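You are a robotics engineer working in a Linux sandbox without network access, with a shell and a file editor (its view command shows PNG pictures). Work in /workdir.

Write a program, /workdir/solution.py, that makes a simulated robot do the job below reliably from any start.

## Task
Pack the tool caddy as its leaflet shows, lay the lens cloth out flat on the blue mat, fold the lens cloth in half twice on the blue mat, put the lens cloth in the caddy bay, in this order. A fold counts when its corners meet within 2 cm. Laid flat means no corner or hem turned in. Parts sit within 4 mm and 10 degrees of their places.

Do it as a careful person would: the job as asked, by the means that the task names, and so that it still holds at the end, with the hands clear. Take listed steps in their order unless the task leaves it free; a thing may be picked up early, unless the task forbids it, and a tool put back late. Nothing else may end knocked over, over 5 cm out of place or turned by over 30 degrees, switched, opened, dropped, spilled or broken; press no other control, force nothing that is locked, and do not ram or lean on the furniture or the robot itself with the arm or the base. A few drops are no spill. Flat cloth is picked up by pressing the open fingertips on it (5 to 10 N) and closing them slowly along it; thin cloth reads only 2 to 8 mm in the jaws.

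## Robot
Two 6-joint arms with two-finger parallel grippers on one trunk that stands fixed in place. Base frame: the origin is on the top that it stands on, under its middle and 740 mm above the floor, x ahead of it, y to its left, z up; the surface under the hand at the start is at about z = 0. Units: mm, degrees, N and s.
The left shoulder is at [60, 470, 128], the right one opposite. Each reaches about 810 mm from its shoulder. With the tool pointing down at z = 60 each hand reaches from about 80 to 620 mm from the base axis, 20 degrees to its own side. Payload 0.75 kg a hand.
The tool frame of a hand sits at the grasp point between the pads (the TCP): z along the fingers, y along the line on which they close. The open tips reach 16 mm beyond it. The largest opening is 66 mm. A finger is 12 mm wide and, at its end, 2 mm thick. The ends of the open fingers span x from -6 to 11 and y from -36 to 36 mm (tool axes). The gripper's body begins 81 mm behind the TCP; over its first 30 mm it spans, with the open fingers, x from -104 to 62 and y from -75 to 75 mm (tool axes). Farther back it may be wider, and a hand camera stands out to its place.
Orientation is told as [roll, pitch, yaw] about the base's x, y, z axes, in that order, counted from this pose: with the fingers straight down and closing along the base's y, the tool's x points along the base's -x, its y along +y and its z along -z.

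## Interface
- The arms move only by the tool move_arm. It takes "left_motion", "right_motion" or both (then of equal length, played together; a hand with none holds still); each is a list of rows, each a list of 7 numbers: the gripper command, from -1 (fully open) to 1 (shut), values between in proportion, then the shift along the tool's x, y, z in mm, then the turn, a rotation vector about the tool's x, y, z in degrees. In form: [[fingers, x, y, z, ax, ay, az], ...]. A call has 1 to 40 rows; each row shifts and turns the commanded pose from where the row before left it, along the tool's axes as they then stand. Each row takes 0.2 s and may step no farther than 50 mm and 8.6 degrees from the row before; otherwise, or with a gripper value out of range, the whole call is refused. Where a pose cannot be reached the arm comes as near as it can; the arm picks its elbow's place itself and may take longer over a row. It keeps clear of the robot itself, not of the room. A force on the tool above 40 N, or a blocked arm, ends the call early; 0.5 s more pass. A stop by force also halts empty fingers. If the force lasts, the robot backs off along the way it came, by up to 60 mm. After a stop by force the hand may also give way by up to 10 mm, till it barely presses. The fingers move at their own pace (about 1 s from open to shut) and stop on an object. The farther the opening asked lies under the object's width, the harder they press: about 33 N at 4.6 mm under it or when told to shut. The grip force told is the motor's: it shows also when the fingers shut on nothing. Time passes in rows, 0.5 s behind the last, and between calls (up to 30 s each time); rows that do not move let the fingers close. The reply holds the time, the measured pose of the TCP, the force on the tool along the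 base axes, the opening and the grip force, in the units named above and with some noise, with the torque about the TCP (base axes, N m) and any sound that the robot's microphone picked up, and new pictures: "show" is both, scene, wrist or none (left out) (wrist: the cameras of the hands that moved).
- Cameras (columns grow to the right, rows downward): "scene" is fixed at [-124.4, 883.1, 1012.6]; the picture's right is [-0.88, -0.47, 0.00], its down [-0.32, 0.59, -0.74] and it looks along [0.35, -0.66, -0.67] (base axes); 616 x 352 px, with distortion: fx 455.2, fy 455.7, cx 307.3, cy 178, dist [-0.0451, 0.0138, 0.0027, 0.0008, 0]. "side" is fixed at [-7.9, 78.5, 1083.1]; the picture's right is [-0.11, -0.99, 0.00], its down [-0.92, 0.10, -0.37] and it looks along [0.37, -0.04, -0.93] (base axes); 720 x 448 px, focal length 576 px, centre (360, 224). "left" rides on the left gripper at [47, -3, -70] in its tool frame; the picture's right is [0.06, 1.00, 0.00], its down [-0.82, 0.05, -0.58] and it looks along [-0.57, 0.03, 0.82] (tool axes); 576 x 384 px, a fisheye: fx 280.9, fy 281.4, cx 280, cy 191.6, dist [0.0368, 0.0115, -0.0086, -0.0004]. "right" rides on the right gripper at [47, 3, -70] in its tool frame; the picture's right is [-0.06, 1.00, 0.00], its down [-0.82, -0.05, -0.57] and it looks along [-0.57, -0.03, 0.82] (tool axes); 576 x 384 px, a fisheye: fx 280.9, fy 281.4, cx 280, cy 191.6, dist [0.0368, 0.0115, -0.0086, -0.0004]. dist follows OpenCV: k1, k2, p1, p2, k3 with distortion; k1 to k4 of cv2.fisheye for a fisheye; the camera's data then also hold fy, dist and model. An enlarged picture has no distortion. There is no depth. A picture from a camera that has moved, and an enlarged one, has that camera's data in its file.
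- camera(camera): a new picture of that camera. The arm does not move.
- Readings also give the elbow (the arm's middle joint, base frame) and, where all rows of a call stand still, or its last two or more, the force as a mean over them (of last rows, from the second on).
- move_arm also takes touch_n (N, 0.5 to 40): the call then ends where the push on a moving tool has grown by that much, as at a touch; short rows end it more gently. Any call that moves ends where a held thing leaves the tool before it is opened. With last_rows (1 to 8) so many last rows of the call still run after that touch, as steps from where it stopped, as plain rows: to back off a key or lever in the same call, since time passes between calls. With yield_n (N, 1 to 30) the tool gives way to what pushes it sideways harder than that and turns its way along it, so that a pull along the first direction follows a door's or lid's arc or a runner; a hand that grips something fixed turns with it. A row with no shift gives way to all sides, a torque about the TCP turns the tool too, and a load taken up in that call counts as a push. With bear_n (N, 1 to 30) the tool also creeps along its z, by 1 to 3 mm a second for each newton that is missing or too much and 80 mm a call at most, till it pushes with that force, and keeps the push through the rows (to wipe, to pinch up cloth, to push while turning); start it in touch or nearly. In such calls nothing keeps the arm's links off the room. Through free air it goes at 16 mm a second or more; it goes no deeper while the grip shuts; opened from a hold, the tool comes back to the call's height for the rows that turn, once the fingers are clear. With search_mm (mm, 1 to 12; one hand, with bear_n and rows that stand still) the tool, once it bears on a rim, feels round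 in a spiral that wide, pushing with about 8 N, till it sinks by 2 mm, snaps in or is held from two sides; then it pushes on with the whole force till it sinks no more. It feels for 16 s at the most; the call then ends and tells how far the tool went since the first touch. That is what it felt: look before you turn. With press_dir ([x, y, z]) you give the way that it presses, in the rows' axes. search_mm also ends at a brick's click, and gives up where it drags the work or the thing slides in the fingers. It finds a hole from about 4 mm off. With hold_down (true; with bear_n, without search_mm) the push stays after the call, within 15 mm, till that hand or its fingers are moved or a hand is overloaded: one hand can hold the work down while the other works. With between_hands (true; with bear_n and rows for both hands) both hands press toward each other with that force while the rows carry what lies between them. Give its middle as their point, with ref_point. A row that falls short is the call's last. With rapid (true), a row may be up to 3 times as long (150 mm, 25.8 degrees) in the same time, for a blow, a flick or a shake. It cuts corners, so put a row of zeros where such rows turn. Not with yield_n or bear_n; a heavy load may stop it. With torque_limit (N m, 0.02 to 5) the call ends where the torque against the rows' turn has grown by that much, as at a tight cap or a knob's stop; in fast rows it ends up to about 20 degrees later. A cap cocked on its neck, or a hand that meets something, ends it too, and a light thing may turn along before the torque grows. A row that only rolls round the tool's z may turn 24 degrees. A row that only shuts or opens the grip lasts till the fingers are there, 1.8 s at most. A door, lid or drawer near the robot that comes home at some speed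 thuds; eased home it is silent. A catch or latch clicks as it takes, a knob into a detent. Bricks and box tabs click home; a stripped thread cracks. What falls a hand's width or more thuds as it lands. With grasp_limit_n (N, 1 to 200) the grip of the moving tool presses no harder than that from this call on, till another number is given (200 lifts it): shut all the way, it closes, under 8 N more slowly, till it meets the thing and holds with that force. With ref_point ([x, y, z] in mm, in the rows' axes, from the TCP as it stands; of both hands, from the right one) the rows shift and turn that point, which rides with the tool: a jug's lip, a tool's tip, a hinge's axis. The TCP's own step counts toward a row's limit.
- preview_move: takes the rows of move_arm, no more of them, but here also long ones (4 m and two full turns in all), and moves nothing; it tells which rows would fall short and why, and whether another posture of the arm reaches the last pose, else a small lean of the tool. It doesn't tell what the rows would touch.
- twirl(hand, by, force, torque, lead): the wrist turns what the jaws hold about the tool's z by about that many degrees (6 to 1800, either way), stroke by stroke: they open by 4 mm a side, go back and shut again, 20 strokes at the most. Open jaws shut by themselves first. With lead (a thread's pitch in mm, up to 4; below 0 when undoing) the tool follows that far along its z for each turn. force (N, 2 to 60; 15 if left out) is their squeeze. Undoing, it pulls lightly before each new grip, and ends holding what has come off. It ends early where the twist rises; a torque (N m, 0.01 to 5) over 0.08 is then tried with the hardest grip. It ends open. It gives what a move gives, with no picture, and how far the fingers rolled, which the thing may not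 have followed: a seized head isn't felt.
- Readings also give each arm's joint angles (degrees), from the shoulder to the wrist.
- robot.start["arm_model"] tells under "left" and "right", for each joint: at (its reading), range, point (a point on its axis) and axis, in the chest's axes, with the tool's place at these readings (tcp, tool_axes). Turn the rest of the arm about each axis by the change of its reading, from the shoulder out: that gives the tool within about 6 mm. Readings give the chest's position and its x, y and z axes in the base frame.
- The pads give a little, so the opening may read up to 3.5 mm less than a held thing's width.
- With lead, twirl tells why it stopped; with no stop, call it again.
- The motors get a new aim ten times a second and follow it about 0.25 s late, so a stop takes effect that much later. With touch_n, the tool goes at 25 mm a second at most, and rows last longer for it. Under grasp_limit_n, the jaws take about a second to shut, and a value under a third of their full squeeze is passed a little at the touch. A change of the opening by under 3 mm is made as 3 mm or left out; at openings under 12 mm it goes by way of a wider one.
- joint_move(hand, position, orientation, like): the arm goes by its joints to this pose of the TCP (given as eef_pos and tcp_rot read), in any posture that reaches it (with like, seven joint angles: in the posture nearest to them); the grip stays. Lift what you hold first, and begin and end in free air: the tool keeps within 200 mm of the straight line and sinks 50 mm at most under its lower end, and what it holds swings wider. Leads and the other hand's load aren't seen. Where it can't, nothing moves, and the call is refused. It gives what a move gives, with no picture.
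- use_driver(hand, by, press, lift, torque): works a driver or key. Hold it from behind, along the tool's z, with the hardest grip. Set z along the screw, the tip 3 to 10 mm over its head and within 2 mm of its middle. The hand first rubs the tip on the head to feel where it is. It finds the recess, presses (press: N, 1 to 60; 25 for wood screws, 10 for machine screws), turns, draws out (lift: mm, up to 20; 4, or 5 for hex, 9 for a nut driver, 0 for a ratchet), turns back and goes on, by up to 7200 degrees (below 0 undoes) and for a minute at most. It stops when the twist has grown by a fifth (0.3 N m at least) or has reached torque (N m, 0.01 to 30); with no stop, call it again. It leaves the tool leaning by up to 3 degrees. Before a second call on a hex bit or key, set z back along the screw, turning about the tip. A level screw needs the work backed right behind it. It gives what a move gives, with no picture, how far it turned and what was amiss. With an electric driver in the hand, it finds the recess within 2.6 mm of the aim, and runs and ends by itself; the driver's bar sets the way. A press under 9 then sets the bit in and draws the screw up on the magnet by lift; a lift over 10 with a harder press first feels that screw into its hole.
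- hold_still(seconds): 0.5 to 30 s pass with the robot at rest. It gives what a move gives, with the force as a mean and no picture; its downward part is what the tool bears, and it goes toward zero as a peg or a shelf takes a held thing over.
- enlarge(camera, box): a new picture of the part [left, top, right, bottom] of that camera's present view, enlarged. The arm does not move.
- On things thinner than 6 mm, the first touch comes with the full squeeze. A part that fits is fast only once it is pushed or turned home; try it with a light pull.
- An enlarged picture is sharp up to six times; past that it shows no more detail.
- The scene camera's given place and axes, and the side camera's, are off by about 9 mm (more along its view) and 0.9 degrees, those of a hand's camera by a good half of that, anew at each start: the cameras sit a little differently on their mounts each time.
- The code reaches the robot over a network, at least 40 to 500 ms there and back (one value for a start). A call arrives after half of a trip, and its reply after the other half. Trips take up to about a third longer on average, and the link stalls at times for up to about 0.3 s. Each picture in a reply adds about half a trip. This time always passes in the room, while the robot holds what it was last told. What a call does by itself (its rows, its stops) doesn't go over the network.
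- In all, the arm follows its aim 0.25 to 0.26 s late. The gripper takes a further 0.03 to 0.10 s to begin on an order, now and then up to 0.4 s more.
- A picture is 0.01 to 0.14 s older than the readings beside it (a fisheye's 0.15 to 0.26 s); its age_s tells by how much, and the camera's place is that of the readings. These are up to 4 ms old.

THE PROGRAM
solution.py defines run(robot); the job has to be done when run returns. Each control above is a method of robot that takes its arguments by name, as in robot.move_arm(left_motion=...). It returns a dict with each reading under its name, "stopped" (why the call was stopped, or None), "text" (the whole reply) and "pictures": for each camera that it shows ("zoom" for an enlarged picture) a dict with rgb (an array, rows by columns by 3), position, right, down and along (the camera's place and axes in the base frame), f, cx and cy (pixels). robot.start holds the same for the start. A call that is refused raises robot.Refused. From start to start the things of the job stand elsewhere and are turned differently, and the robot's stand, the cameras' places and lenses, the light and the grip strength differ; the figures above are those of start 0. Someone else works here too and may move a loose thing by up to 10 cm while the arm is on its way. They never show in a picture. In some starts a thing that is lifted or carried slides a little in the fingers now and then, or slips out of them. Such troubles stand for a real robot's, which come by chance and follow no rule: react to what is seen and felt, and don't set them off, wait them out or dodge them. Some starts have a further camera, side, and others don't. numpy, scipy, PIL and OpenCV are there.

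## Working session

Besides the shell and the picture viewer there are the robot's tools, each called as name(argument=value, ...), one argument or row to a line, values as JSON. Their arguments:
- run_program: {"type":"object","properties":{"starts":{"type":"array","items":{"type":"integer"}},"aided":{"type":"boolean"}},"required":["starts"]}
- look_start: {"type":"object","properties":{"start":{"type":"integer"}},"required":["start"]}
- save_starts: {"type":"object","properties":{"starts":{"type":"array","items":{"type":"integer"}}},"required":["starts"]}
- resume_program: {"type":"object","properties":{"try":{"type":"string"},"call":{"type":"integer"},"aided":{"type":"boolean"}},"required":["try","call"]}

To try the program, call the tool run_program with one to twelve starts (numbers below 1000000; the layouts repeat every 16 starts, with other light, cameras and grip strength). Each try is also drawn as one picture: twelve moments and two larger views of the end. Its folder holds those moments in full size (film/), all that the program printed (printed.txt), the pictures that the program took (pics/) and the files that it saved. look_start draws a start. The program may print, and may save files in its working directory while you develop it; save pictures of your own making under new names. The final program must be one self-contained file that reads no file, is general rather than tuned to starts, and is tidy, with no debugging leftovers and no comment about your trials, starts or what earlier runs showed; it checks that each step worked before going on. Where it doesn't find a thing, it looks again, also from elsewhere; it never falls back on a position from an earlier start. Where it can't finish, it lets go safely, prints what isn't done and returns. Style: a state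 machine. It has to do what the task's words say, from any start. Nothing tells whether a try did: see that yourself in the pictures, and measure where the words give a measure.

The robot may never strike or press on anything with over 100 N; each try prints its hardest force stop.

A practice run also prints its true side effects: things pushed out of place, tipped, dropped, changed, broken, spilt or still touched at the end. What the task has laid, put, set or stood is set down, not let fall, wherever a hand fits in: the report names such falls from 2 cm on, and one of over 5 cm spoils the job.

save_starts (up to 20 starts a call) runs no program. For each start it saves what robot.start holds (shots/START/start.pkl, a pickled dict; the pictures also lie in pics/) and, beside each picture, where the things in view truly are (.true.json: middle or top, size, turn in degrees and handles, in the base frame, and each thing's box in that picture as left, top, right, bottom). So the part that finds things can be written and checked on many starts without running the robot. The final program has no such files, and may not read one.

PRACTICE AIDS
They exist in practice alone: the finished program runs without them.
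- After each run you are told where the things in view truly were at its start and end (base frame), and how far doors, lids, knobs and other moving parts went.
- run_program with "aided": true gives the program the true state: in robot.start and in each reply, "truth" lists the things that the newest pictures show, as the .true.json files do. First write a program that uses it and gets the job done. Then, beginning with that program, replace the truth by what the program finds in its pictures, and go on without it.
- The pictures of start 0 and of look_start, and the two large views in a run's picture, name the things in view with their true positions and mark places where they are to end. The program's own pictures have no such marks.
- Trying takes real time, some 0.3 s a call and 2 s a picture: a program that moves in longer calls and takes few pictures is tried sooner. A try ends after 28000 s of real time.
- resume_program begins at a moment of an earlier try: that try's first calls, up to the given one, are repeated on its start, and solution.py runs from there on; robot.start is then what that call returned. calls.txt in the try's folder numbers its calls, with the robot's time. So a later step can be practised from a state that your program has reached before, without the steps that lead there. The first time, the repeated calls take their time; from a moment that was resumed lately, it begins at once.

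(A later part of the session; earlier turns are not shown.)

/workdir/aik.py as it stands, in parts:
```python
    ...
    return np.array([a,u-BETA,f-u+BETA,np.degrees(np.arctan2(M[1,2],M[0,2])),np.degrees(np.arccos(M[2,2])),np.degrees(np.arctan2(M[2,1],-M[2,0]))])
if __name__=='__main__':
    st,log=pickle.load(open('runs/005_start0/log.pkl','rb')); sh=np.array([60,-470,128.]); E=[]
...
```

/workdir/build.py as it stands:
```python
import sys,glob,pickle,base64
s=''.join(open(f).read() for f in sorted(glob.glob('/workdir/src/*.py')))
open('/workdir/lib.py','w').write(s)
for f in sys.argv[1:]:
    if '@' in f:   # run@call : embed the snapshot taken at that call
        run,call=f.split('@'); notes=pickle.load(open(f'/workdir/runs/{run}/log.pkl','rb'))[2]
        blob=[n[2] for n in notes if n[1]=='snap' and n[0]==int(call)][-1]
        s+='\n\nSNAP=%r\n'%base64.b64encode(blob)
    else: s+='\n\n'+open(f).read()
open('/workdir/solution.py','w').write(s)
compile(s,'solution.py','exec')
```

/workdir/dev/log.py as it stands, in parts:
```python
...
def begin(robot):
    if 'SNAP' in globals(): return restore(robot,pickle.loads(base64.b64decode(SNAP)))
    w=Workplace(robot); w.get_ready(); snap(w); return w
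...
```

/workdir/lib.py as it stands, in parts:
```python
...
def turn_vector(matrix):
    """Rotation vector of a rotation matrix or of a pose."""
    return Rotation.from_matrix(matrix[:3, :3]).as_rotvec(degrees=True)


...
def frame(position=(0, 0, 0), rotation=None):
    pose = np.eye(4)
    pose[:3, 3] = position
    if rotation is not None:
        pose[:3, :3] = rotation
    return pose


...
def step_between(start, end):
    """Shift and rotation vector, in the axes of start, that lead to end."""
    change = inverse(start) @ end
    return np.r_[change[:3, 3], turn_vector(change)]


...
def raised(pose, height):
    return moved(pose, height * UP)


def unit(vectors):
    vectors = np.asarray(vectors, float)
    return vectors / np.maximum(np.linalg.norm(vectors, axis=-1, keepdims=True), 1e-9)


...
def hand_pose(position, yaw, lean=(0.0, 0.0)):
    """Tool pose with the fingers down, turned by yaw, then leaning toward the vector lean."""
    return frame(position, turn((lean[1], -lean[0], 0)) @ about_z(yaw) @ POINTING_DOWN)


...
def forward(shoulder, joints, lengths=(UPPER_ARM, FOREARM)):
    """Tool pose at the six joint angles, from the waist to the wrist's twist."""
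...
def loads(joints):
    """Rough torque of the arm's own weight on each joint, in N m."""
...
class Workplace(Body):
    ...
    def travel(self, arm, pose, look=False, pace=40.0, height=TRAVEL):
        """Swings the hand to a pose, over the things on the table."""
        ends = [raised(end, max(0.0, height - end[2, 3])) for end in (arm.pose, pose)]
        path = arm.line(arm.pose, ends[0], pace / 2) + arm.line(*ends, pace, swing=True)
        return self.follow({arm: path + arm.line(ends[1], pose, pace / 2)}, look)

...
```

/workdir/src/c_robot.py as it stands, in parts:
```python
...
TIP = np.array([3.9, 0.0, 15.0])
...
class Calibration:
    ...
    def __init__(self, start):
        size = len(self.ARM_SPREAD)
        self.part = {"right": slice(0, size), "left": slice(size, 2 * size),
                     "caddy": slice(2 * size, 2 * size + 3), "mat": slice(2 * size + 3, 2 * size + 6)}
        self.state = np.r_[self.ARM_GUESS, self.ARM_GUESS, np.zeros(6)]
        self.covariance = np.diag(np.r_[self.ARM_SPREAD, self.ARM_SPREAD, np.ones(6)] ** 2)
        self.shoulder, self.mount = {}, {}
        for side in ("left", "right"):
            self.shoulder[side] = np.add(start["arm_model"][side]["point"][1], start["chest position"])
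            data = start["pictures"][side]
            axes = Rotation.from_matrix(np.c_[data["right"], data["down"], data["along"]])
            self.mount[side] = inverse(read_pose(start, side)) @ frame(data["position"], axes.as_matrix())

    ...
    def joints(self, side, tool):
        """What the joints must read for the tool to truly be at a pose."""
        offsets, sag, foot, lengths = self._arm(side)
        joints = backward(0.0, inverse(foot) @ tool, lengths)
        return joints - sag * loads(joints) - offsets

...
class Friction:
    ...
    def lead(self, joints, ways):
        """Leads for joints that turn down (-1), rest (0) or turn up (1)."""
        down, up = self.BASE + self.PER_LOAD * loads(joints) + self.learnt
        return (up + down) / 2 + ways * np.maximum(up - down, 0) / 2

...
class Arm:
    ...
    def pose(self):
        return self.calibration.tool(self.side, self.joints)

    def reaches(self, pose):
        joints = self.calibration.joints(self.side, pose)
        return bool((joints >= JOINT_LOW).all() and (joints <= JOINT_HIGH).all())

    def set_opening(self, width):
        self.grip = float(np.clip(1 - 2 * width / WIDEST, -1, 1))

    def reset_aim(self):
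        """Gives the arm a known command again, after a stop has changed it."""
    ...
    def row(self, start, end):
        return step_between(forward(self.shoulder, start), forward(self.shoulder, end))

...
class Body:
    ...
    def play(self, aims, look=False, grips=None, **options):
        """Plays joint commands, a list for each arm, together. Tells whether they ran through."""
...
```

View /workdir/tmp/a.png

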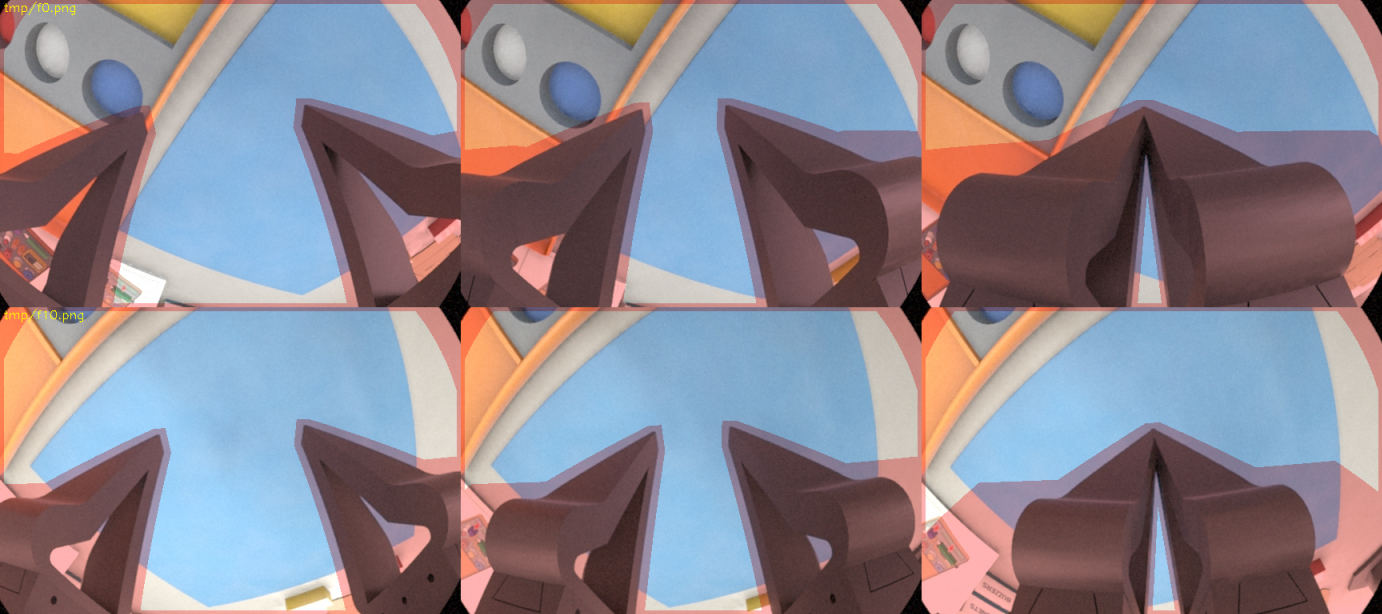

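View /workdir/tmp/b.png

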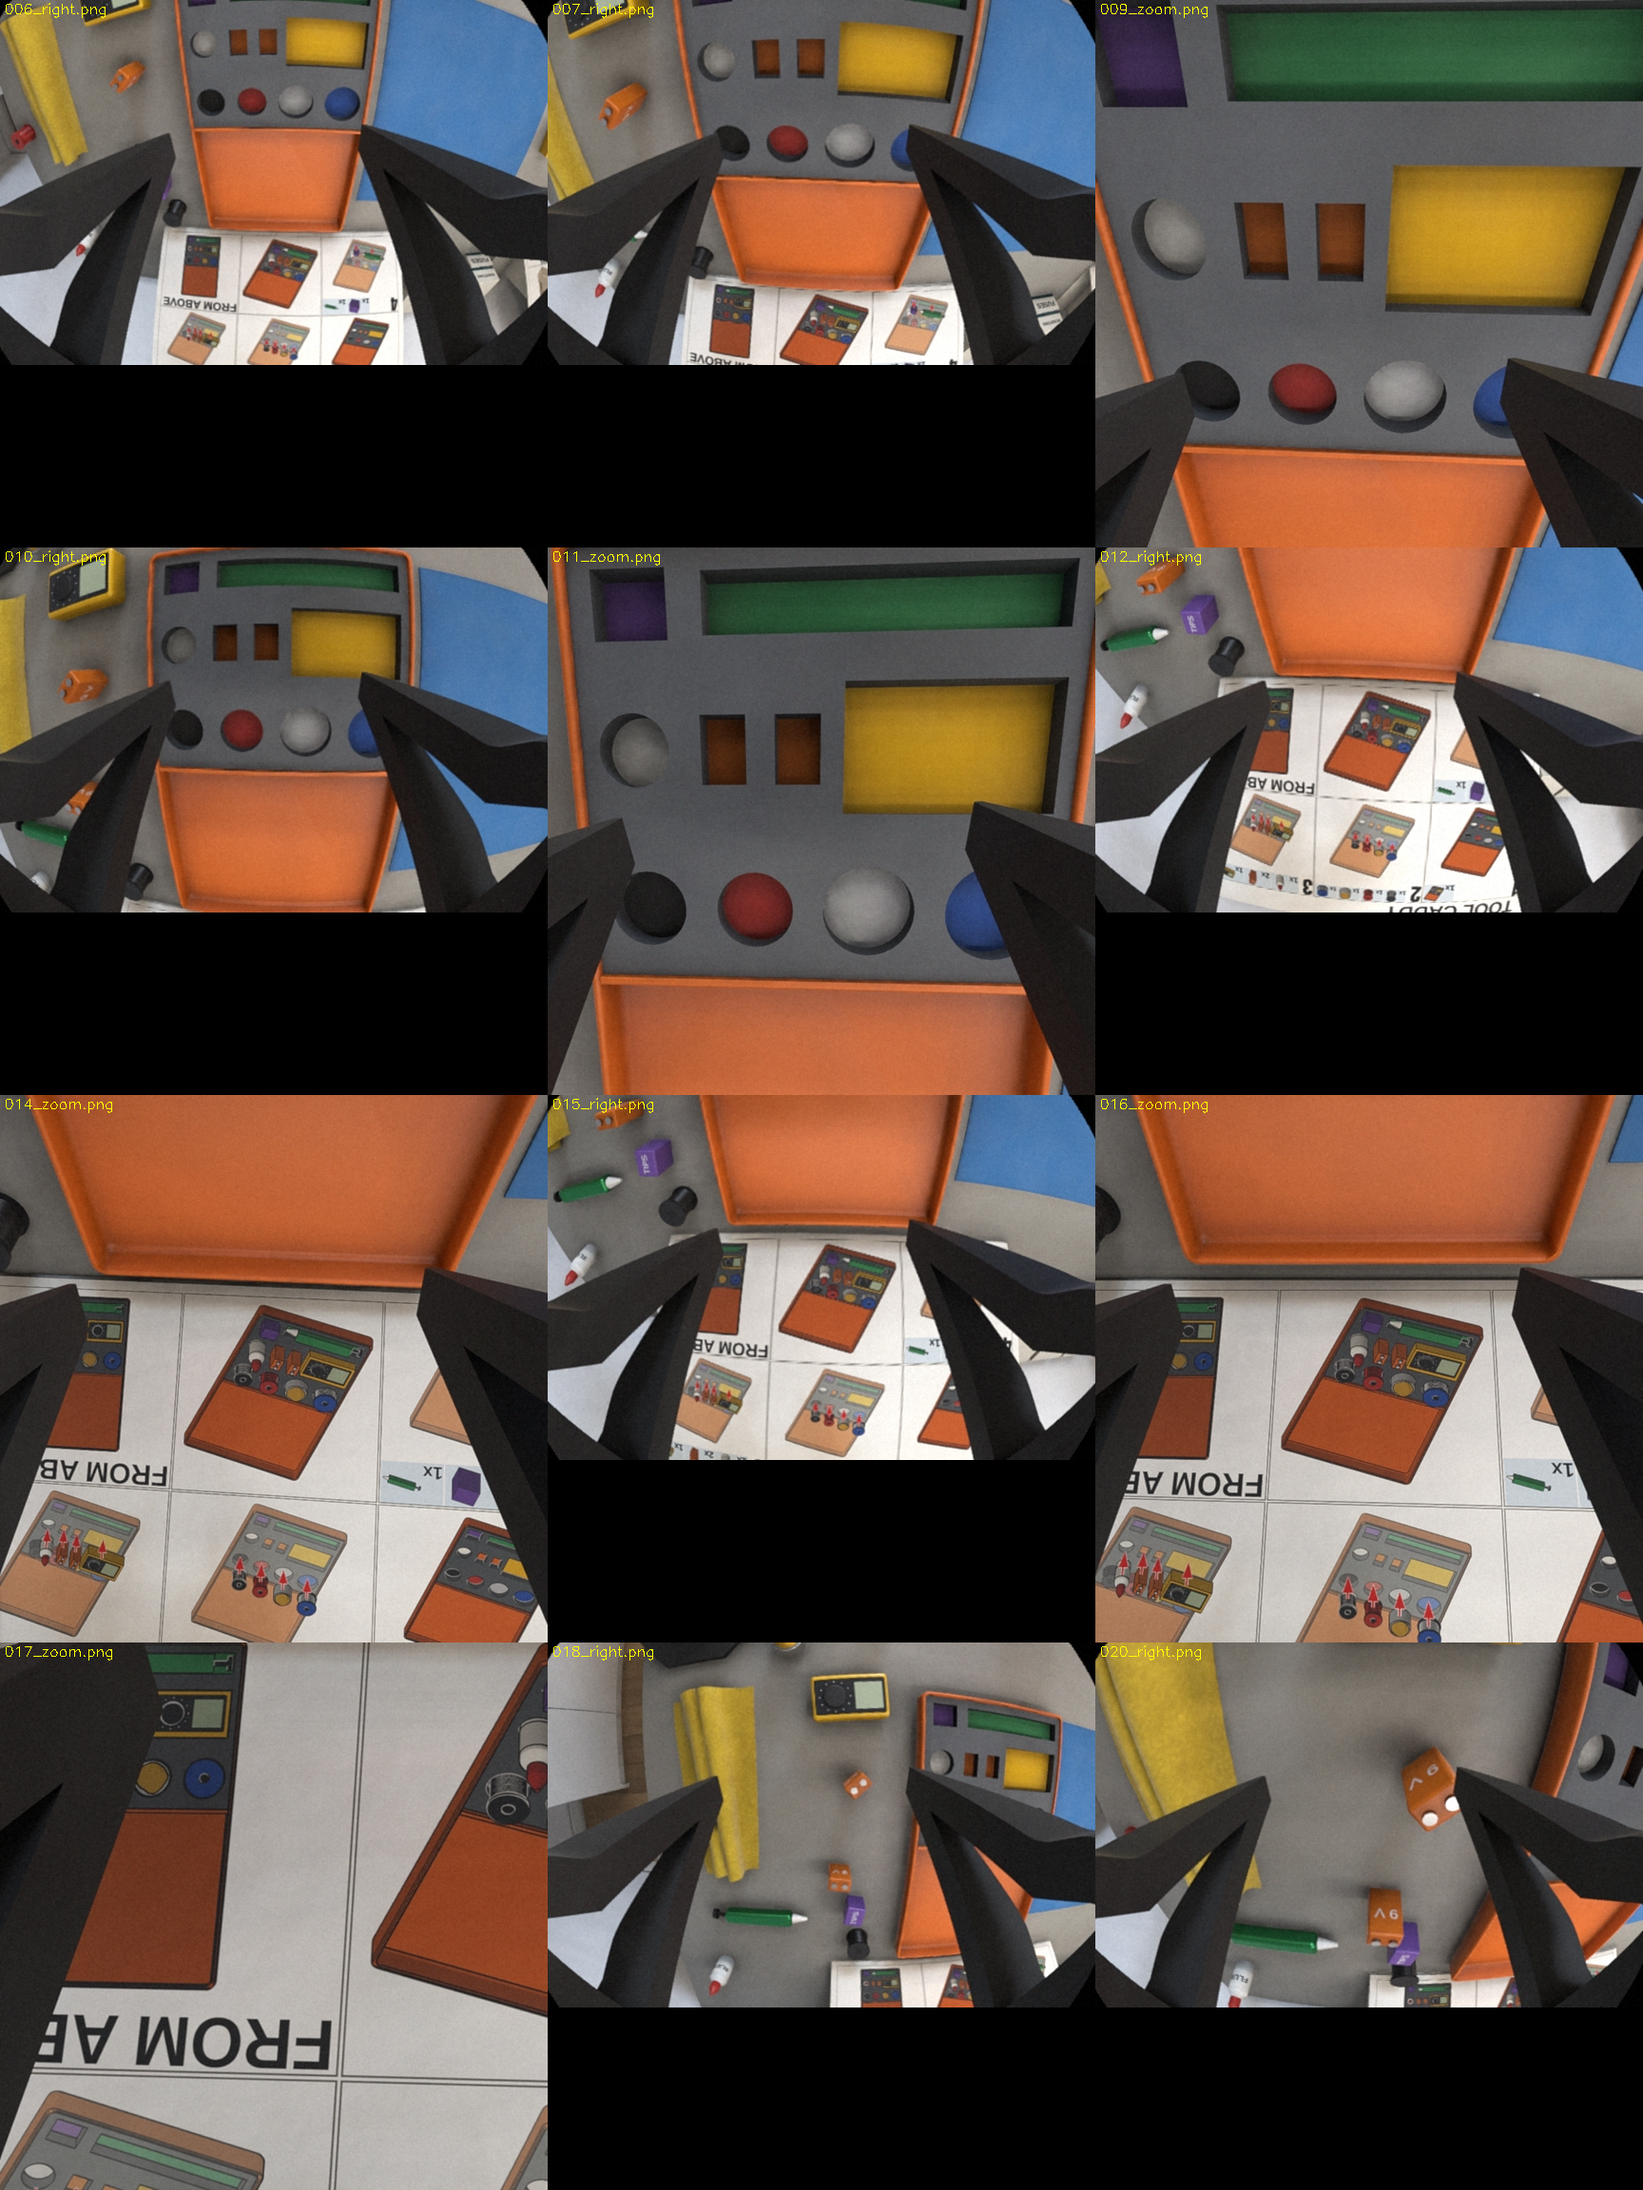

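```bash
cd /workdir && cat > pic.py <<'E'
import sys,glob,pickle,os,cv2,numpy as np
def load(run,rgb=True):
    """start, calls, notes; pictures get 'file' and (lazily) 'rgb'"""
    d=run if os.path.isdir(run) else 'runs/'+run
    st,calls,notes=pickle.load(open(d+'/log.pkl','rb'))
    files={}
    for f in sorted(glob.glob(d+'/pics/*.png'),key=lambda f:int(os.path.basename(f).split('_')[0])):
        n,cam=os.path.basename(f)[:-4].split('_',1); files.setdefault(cam,[]).append(f)
    need={}
    for c in calls:
        for cam,p in c[2]['pictures'].items(): need.setdefault(cam,[]).append(p)
    for cam,ps in need.items():
        for p,f in zip(ps,files[cam][-len(ps):]): p['file']=f
    return st,calls,notes
def rgb(p):
    if not isinstance(p['rgb'],np.ndarray): p['rgb']=cv2.imread(p['file'])[...,::-1].copy()
    return p['rgb']
def sheet(ims,out,cols,width,labels=None):
    cell=width//cols; rs=[cv2.resize(i,(cell,int(i.shape[0]*cell/i.shape[1])),interpolation=cv2.INTER_AREA if cell<i.shape[1] else cv2.INTER_CUBIC) for i in ims]
    rows=[]
    for k in range(0,len(rs),cols):
        h=max(i.shape[0] for i in rs[k:k+cols]); row=np.zeros((h,cell*cols,3),np.uint8)
        for j,i in enumerate(rs[k:k+cols]):
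            row[:i.shape[0],j*cell:(j+1)*cell]=i
            if labels: cv2.putText(row,str(labels[k+j]),(j*cell+4,14),0,0.5,(255,0,255),1)
        rows.append(row)
    cv2.imwrite(out,np.vstack(rows)[...,::-1])
if __name__=='__main__':   # pic.py run cols width sel...   sel: N | A-B | cam:A-B
    out='tmp/a.png'
    if os.path.exists(out): os.remove(out)
    st,calls,notes=load(sys.argv[1]); ims=[];lab=[]
    for s in sys.argv[4:]:
        cam,_,s=s.rpartition(':'); a,_,b=s.partition('-')
        for n in range(int(a),min(int(b or a),len(calls))+1):
            for c,p in calls[n-1][2]['pictures'].items():
                if not cam or c in cam.split(','): ims.append(rgb(p)); lab.append(f'{n} {c}')
    print(len(ims),'pictures'); sheet(ims,out,int(sys.argv[2]),int(sys.argv[3]),lab)
E
python3 pic.py 007_start0 4 1600 28-30 32-43; head -40 runs/007_start0/calls.txt | tail -12
```

```text
13 pictures
29 120.2 s move_arm
30 126.0 s move_arm
31 133.1 s move_arm
32 141.3 s move_arm
33 143.8 s move_arm
34 146.3 s move_arm
35 162.1 s move_arm
36 164.6 s move_arm
37 165.7 s joint_move
38 166.0 s enlarge
39 169.3 s move_arm
40 169.8 s enlarge
```

View /workdir/tmp/a.png

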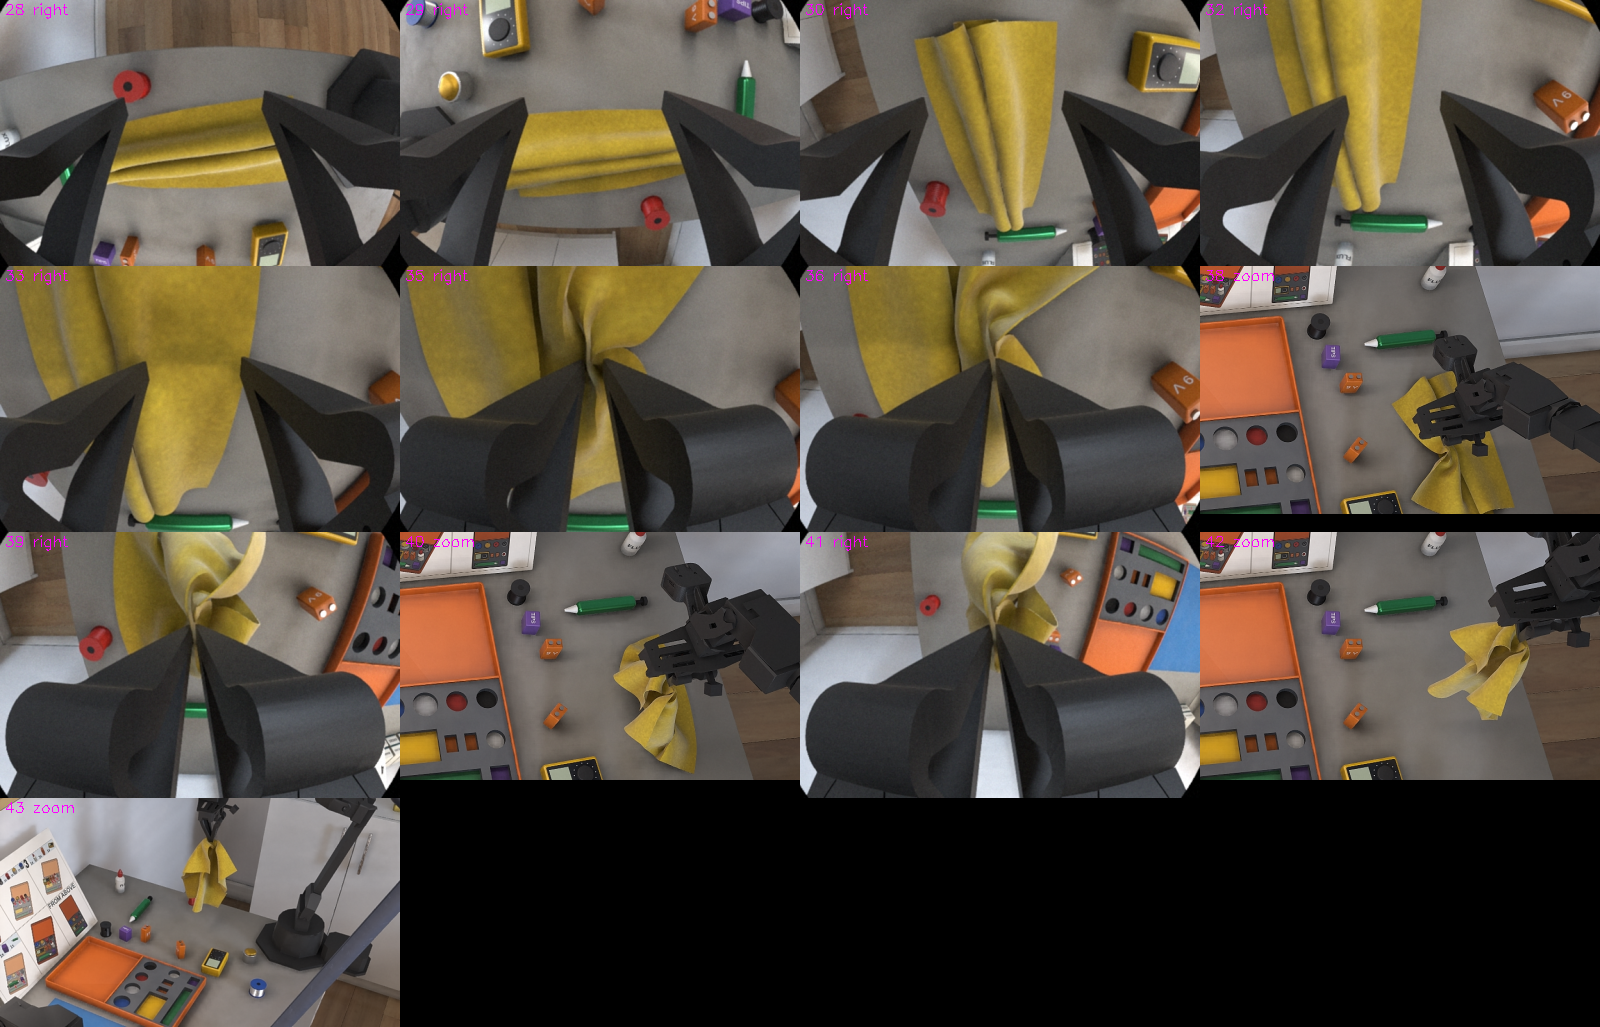

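```bash
cd /workdir && cat > fric4.py <<'E'
from lib import *
import pickle,sys,glob
np.set_printoptions(suppress=True,precision=3,linewidth=200)
def jac(q):
    P=forward(0.0,q); J=np.zeros((6,6))
    for j in range(6):
        d=np.zeros(6); d[j]=0.01; Q=forward(0.0,q+d)
        J[:3,j]=(Q[:3,3]-P[:3,3])/np.radians(0.01)/1000; J[3:,j]=np.radians(turn_vector(Q[:3,:3]@P[:3,:3].T))/np.radians(0.01)
    return J
for run in sys.argv[1:]:
    st,calls,notes=pickle.load(open(run+'/log.pkl','rb'))
    D=[]
    for n in notes:
        if n[1]!='move' or n[2]!='right' or n[0]<27: continue
        c,_,side,before,(wanted,ways),reached,aim,learnt=n
        r=calls[c-1][2]; W=np.r_[r.get('right_mean force') or r['right_force'],r['right_torque']]
        D.append((aim-reached,-jac(reached).T@W,loads(reached)))
    D=np.array(D); print(run,len(D))
    for j in range(6):
        A=np.c_[D[:,0,j],np.ones(len(D))]
        if j in(1,): A=np.c_[A,D[:,2,j]]
        c=np.linalg.lstsq(A,D[:,1,j],rcond=None)[0]
        print(j,c,'kp',round(c[0]*57.3),'res',np.std(D[:,1,j]-A@c).round(3),'sd',np.std(D[:,1,j]).round(3),'mean',D[:,1,j].mean().round(2),np.std(D[:,0,j]).round(2))
E
python3 fric4.py runs/006_start0 runs/006_start1; python3 - <<'E'
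import pickle,numpy as np
st,log=pickle.load(open('/workdir/runs/005_start0/log.pkl','rb'))[:2] if 0 else (None,None)
E
cat runs/005_start0/printed.txt | tail -42 | cut -c1-200
```

```text
runs/006_start0 72
0 [-0.454  0.031] kp -26 res 0.183 sd 0.189 mean 0.02 0.1
1 [-0.84  -0.216 -0.197] kp -48 res 0.369 sd 0.404 mean -0.27 0.34
2 [2.264 0.829] kp 130 res 0.743 sd 0.861 mean -0.29 0.19
3 [ 0.284 -0.015] kp 16 res 0.102 sd 0.106 mean 0.01 0.1
4 [-0.152 -0.021] kp -9 res 0.418 sd 0.419 mean -0.04 0.17
5 [-0.002 -0.003] kp 0 res 0.022 sd 0.022 mean -0.0 0.16
runs/006_start1 96
0 [0.075 0.019] kp 4 res 0.189 sd 0.189 mean 0.02 0.14
1 [-0.566 -0.351 -0.062] kp -32 res 0.356 sd 0.368 mean -0.1 0.29
2 [1.628 0.295] kp 93 res 0.723 sd 0.811 mean 0.1 0.23
3 [ 0.224 -0.014] kp 13 res 0.096 sd 0.099 mean 0.01 0.11
4 [0.116 0.168] kp 7 res 0.39 sd 0.391 mean 0.14 0.18
5 [ 0.018 -0.002] kp 1 res 0.022 sd 0.022 mean -0.0 0.19
time_s: 77.9
left_eef_pos: [396.7, 468.6, 296.0]
left_tcp_rot: [0.1, 0.5, -0.1]
left_force: [-0.3, -0.1, -0.3]
left_torque: [0.02, -0.03, 0.0]
left_grip_width: 66.1
left_grip_force: 0.1
left_joint angles: [0.3, -2.6, 0.0, 80.0, -0.1, 103.1, 0.1]
left_elbow: [106.0, 470.0, 430.0]
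right_eef_pos: [150.2, -149.0, 19.4]
right_tcp_rot: [-0.1, 0.1, 0.2]
right_force: [-0.8, -2.6, 3.6]
right_torque: [0.33, 0.02, 0.02]
right_grip_width: 65.7
right_grip_force: 0.0
right_joint angles: [74.2, 9.1, 0.0, 121.6, 0.1, 49.4, 73.9]
right_elbow: [89.2, -368.0, 415.0]
right joints allow a turn about the tool's z of: [100.0, -250.0]
chest position: [0.0, 0.1, 128.0]
chest axes: [[1.0, 0.0, 0.0], [0.0, 1.0, 0.0], [0.0, 0.0, 1.0]]
stopped in row 9 (right hand): the force on the tool changed by as much as was asked; the commanded pose now lies on the row's line, as far along as the tool got
zero 78.9 [ 150. -150.  -10.] [  0.2   0.9  29.5] [-0.1, 0.1, 0.2] [-0.4 -1.  -0.4] 
zero 79.8 [ 150. -150.  -10.] [  0.2   1.   29.6] [-0.1, 0.1, 0.2] [ 0.7 -0.8  0.7] 
bear 82.4 [ 150. -150.  -10.] [  1.    2.7  29.2] [0.4, 0.0, 0.1] [-0.7 -0.6  3.3] 
time_s: 82.4
left_eef_pos: [396.7, 468.6, 296.0]
l bow: [106.0, 470.0, 430.0]
right_eef_pos: [151.0, -147.3, 19.2]
right_tcp_rot: [0.4, 0.0, 0.1]
right_force: [-0.7, -0.6, 3.3]
right_mean force: [-0.37, -2.63, 8.28]
right_torque: [0.29, 0.0, 0.02]
right_grip_width: 66.1
right_grip_force: 0.1
right_joint angles: [74.2, 9.2, 0.0, 121.6, 0.1, 48.9, 74.0]
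right_elbow: [88.9, -366.9, 415.0]
right joints allow a turn about the tool's z of: [100.0, -250.0]
chest position: [0.0, 0.1, 128.0]
chest axes: [[1.0, 0.0, 0.0], [0.0, 1.0, 0.0], [0.0, 0.0, 1.0]]
zero 83.4 [ 150. -150.  -10.] [  0.6   2.1  29.3] [0.2, 0.0, 0.1] [-0.2 -2.1  1. ] 
go 84.5 [ 150. -150.   20.] [-0.3 -3.2 17.3] [-1.6, 0.5, 0.0] [-1.1 -0.1 -3.1] 
go 85.4 [ 150. -150.    5.] [  1.2   2.8  32.6] [0.3, 0.0, 0.0] [ 0.7  1.8  2.2] 
```

```bash
cd /workdir && cat > dev/cl2.py <<'E'
def trial(robot):
    w=begin(robot); R=w.right
    for pos,yaw,lean in [((130,-250,0),90,0),((290,20,0),60,5),((465,45,2),50,22),((320,-350,0),0,0)]:
        if pos[0]==130: pos=(150,-150,0)
        R.set_opening(30)
        ln=unit(np.subtract(pos,R.shoulder)[:2])*lean
        P=hand_pose(pos,yaw,ln); P=P@frame(-TIP)
        w.travel(R,raised(P,25)); print(pos,R.reaches(P))
        for d in (5,0,-4,-8,-14,-20,-28,-14,0,10):
            goal=raised(P,d); q=w.calibration.joints('right',goal)
            if d==5: last=R.joints
            ways=np.sign(q-last); last=q
            w.play({R:[q+R.friction.lead(q,ways)]*4})
            print('  ',d,(R.pose@frame(TIP))[:3,3]-pos,step_between(P,R.pose)[3:],R.force,R.aim-R.joints)
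        R.reset_aim()
E
python3 build.py dev/log.py dev/cl2.py 007_start0@31
```

```text
(no output)
```

resume_program(
  try="007_start0",
  call=31,
  aided=true,
)

```text
start 0: the program ran to its end; ended at 238 s after 62 calls; force stops 13, the hardest at 54 N; side effects: none; picture: runs/008_start0/film.png
truly, at the start (base frame, mm): solder pump middle [511.0, -397.0, 11.0], turned 91.0 degrees; tip pack middle [489.0, -264.0, 17.0], turned 170.0 degrees; pocket multimeter middle [224.0, -276.0, 15.0], turned -86.0 degrees; meter battery middle [436.0, -285.0, 24.0], turned -5.0 degrees; meter battery middle [322.0, -268.0, 24.0], turned 44.0 degrees; flux bottle middle [621.0, -468.0, 39.0], turned 178.0 degrees; solder spool middle [91.0, -232.0, 15.0], turned -4.0 degrees; tip cleaner middle [152.0, -346.0, 14.0], turned 83.0 degrees; wire spool middle [394.0, -521.0, 17.0], turned -64.0 degrees; wire spool middle [547.0, -254.0, 17.0], turned -142.0 degrees; lens cloth middle [325.0, -440.0, 11.0], its own corners [[203.0, -391.0, 1.0], [212.0, -504.0, 1.0], [451.0, -471.0, 1.0], [439.0, -394.0, 1.0]], 42% lying open; blue mat top [370.0, 190.0, 2.0], turned -90.0 degrees; caddy bay top [482.0, -90.0, 7.0], turned -90.0 degrees; diode box middle [380.0, 395.0, 11.0], turned -86.0 degrees; brown mailer right inner wall middle [320.0, 478.0, 2.0], turned to 0.0 degrees (shut 90.0, open 0.0); brown mailer right back ear middle [402.0, 551.0, 2.0], turned to 0.0 degrees (shut 90.0, open 0.0)
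truly, at the end (base frame, mm): solder pump middle [511.0, -397.0, 11.0], turned 91.0 degrees; tip pack middle [489.0, -264.0, 17.0], turned 170.0 degrees; pocket multimeter middle [224.0, -276.0, 15.0], turned -86.0 degrees; meter battery middle [436.0, -285.0, 24.0], turned -5.0 degrees; meter battery middle [322.0, -268.0, 24.0], turned 44.0 degrees; flux bottle middle [621.0, -468.0, 39.0], turned 178.0 degrees; solder spool middle [91.0, -232.0, 15.0], turned -4.0 degrees; tip cleaner middle [152.0, -346.0, 14.0], turned 83.0 degrees; wire spool middle [394.0, -521.0, 17.0], turned -64.0 degrees; wire spool middle [547.0, -254.0, 17.0], turned -142.0 degrees; lens cloth middle [325.0, -440.0, 11.0], its own corners [[203.0, -391.0, 1.0], [212.0, -504.0, 1.0], [451.0, -471.0, 1.0], [439.0, -394.0, 1.0]], 42% lying open; blue mat top [370.0, 190.0, 2.0], turned -90.0 degrees; caddy bay top [482.0, -90.0, 7.0], turned -90.0 degrees; relay box middle [270.0, 395.0, 11.0], turned -90.0 degrees; brown mailer right inner wall middle [320.0, 478.0, 2.0], turned to 0.0 degrees (shut 90.0, open 0.0); diode box middle [380.0, 395.0, 11.0], turned -86.0 degrees
truly, parts that move: brown mailer right inner wall turns from 90 (shut) to 0 (open) degrees: 0 at the start, 0 to 0 on the way, 0 at the end; brown mailer right back ear turns from 90 (shut) to 0 (open) degrees: 0 at the start, 0 to 0 on the way, 0 at the end
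.84  2.54] [-0.02 -1.24 -0.58] [-0.77  0.22 12.01] [-0.28  0.37  0.71  0.36 -0.29  0.07]
   -14 [-0.58  5.96  2.44] [ 0.   -1.26 -0.3 ] [-2.24 -1.46 19.76] [-0.28  0.7   1.19  0.39 -1.09 -0.22]
   -20 [-0.38  6.34  2.43] [-0.06 -1.77 -0.27] [-4.22 -4.44 22.59] [-0.27  1.49  0.68  0.34 -0.86 -0.22]
   -28 [0.49 7.43 2.54] [ 0.04 -2.38 -0.15] [-6.42 -6.72 28.07] [-0.31  2.25  0.61  0.51 -0.94 -0.47]
   -14 [2.47 4.35 6.96] [ 0.08 -1.87  0.02] [-4.41 -5.07 -1.08] [-0.22 -1.55 -0.36  0.06 -0.13 -0.12]
   0 [ 1.15  2.22 10.1 ] [ 0.13 -0.87  0.05] [-2.59 -3.18 -2.06] [-0.2  -2.49 -0.37  0.07 -0.2  -0.13]
   10 [ 0.66  1.29 14.63] [ 0.14 -0.47  0.12] [-1.43 -1.9  -2.93] [-0.18 -2.9  -0.53  0.05 -0.02 -0.17]
(320, -350, 0) True
   5 [-0.32  0.67  5.05] [0.05 0.12 0.06] [0.73 0.9  2.79] [-0.25  0.08  0.25  0.17 -0.52 -0.25]
   0 [-0.14  0.77  0.73] [0.03 0.03 0.13] [-0.54  0.    9.82] [-0.09  0.2   0.27  0.19 -0.57 -0.34]
   -4 [-0.16  0.91  0.52] [-0.07  0.03  0.13] [-6.51 -2.4  29.31] [-0.04  0.8   0.47  0.07 -1.34 -0.21]
  call 51 move_arm stopped: stopped in row 3 (right hand): the force on the tool passed its limit at 48 N (the readings are from after the stop); the commanded pose is now the measured one
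   -8 [-0.12  0.91  0.91] [-0.07 -0.08  0.12] [-2.  -1.1  1.5] [ 0.01 -0.83 -0.19  0.   -0.19  0.08]
  call 53 move_arm stopped: stopped in row 3 (right hand): the force on the tool passed its limit at 47 N (the readings are from after the stop); the commanded pose is now the measured one
   -14 [-0.69  0.91  1.  ] [-0.06 -0.17  0.02] [-0.5 -0.4  0. ] [ 0.01 -0.81 -0.2   0.   -0.41  0.16]
  call 55 move_arm stopped: stopped in row 3 (right hand): the force on the tool passed its limit at 48 N (the readings are from after the stop); the commanded pose is now the measured one
   -20 [-0.02  0.96  1.17] [-0.15 -0.47 -0.09] [ 0.5  0.5 -0.6] [ 0.11 -0.82 -0.2  -0.12 -0.37  0.15]
  call 57 move_arm stopped: stopped in row 2 (right hand): the force on the tool passed its limit at 46 N (the readings are from after the stop); the commanded pose is now the measured one
   -28 [0.3  1.26 1.23] [-0.35 -0.68 -0.01] [0.1 1.2 0.3] [-0.03 -0.78 -0.24  0.07 -0.31  0.08]
   -14 [2.62 1.83 0.97] [-0.53 -1.22  0.57] [-11.62  -2.72  22.8 ] [-0.21  0.81 -0.05 -0.12 -1.77 -0.59]
   0 [ 0.62 -0.45  1.79] [-0.04 -0.58  0.21] [-0.96 -0.11 -2.74] [-0.11 -1.27 -0.8   0.1   0.28 -0.27]
   10 [ 0.1  -1.1  10.97] [ 0.1  -0.19  0.2 ] [-0.31  0.08 -4.36] [-0.02 -1.51 -0.7   0.07  0.   -0.13]
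```

```bash
cd /workdir; grep -v stopped runs/008_start0/printed.txt | cut -c1-140 | head -34
```

```text
(150, -150, 0) True
   5 [ 0.85 -1.13  5.32] [ 0.24 -0.05 -0.17] [0.21 0.41 2.22] [ 0.22  0.24  0.01  0.11 -0.31  0.22]
   0 [ 0.65 -0.5   0.69] [ 0.21 -0.16 -0.21] [0.56 0.14 9.73] [ 0.19  0.25  0.07  0.38 -0.29  0.09]
   -4 [ 0.74 -0.5   0.59] [ 0.21 -0.16 -0.21] [-0.13 -5.67 23.59] [ 0.21  0.77  0.3   0.38 -1.04  0.1 ]
   -8 [ 0.73 -0.47  0.57] [ 0.21 -0.26 -0.21] [-0.72 -9.67 33.12] [ 0.23  1.36  0.44  0.35 -1.67  0.14]
   -14 [ 0.78 -0.46  0.75] [ 0.11 -0.36 -0.22] [0.2 0.1 2.3] [ 0.05 -0.95 -0.23 -0.04 -0.08  0.13]
   -20 [ 0.7  -0.27  0.81] [ 0.2  -0.64 -0.83] [0.7 0.8 2. ] [ 0.03 -1.   -0.16 -0.   -0.21  0.09]
   -28 [ 0.72 -0.11  0.89] [ 0.29 -0.84 -1.03] [0.4 0.5 1.7] [ 0.04 -0.95 -0.21 -0.04 -0.11  0.12]
   -14 [1.1  0.36 0.77] [ 0.41 -1.04 -0.74] [ -2.77 -12.4   16.17] [-0.    0.52 -0.56 -0.01 -1.42  0.9 ]
   0 [1.34 1.36 3.22] [ 0.36 -0.67  0.19] [ 0.   -1.82 -2.38] [-0.04 -1.42 -0.64  0.06  0.23 -0.11]
   10 [1.37 0.58 9.32] [ 0.18 -0.06  0.36] [ 0.26 -0.24 -4.08] [ 0.   -2.16 -0.54  0.03  0.24 -0.2 ]
(290, 20, 0) True
   5 [ 0.03  1.24 27.57] [ 0.02 -1.39  0.24] [ -7.74 -11.68  30.74] [-0.2   2.2   0.37 -0.01 -1.57 -0.41]
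   0 [ 0.16  1.35 28.09] [ 0.16 -1.41  0.54] [-1.6 -3.8 -1.5] [ 0.03 -1.5  -0.24 -0.   -0.22  0.07]
   -4 [ 0.36  2.41 28.34] [ 0.08 -1.92  0.6 ] [-0.5 -0.9 -1.1] [ 0.03 -1.49 -0.23 -0.   -0.24  0.07]
   -8 [ 0.79  3.4  28.31] [ 0.11 -2.22  0.68] [ 0.3  0.5 -0.3] [ 0.02 -1.52 -0.21 -0.   -0.24  0.06]
   -14 [ 0.85  3.77 28.54] [-0.07 -2.73  0.73] [-0.3 -0.5 -1.3] [ 0.03 -1.49 -0.23 -0.   -0.24  0.07]
   -20 [ 1.44  4.77 28.7 ] [-0.14 -3.04  0.8 ] [-1.1 -3.3 -1.7] [ 0.02 -1.46 -0.28 -0.   -0.22  0.06]
   -28 [ 2.98  8.58 28.9 ] [-0.19 -4.06  0.83] [ 0.6 -0.3 -1.2] [ 0.02 -1.51 -0.19  0.02 -0.25 -0.04]
   -14 [ 3.65  9.   28.4 ] [-0.05 -4.22  0.33] [-4.53 -7.69 14.86] [-0.27  1.33 -0.22  0.22 -0.48 -0.54]
   0 [ 2.36  6.06 28.4 ] [ 0.04 -3.17 -0.18] [-3.19 -5.18  2.18] [-0.26  0.13 -0.74  0.19  0.19  0.  ]
   10 [ 1.13  3.14 30.43] [ 0.11 -2.07 -0.09] [-3.08 -6.51 -1.15] [-0.24 -0.64 -0.84  0.16 -0.04 -0.05]
(465, 45, 2) True
   5 [0.58 1.39 7.39] [ 0.07 -0.46 -0.02] [0.69 2.16 4.79] [-0.17 -0.09  0.22 -0.04 -0.13  0.02]
   0 [-0.08  3.68  4.88] [ 0.1  -0.75 -0.24] [1.8  2.84 5.82] [-0.13 -0.08  0.62  0.41 -0.24 -0.16]
   -4 [-0.77  5.21  3.35] [ 0.02 -1.14 -0.47] [2.32 4.74 8.24] [-0.26  0.22  0.4   0.39  0.07 -0.03]
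   -8 [-0.77  5.84  2.54] [-0.02 -1.24 -0.58] [-0.77  0.22 12.01] [-0.28  0.37  0.71  0.36 -0.29  0.07]
   -14 [-0.58  5.96  2.44] [ 0.   -1.26 -0.3 ] [-2.24 -1.46 19.76] [-0.28  0.7   1.19  0.39 -1.09 -0.22]
   -20 [-0.38  6.34  2.43] [-0.06 -1.77 -0.27] [-4.22 -4.44 22.59] [-0.27  1.49  0.68  0.34 -0.86 -0.22]
   -28 [0.49 7.43 2.54] [ 0.04 -2.38 -0.15] [-6.42 -6.72 28.07] [-0.31  2.25  0.61  0.51 -0.94 -0.47]
   -14 [2.47 4.35 6.96] [ 0.08 -1.87  0.02] [-4.41 -5.07 -1.08] [-0.22 -1.55 -0.36  0.06 -0.13 -0.12]
   0 [ 1.15  2.22 10.1 ] [ 0.13 -0.87  0.05] [-2.59 -3.18 -2.06] [-0.2  -2.49 -0.37  0.07 -0.2  -0.13]
   10 [ 0.66  1.29 14.63] [ 0.14 -0.47  0.12] [-1.43 -1.9  -2.93] [-0.18 -2.9  -0.53  0.05 -0.02 -0.17]
(320, -350, 0) True
```

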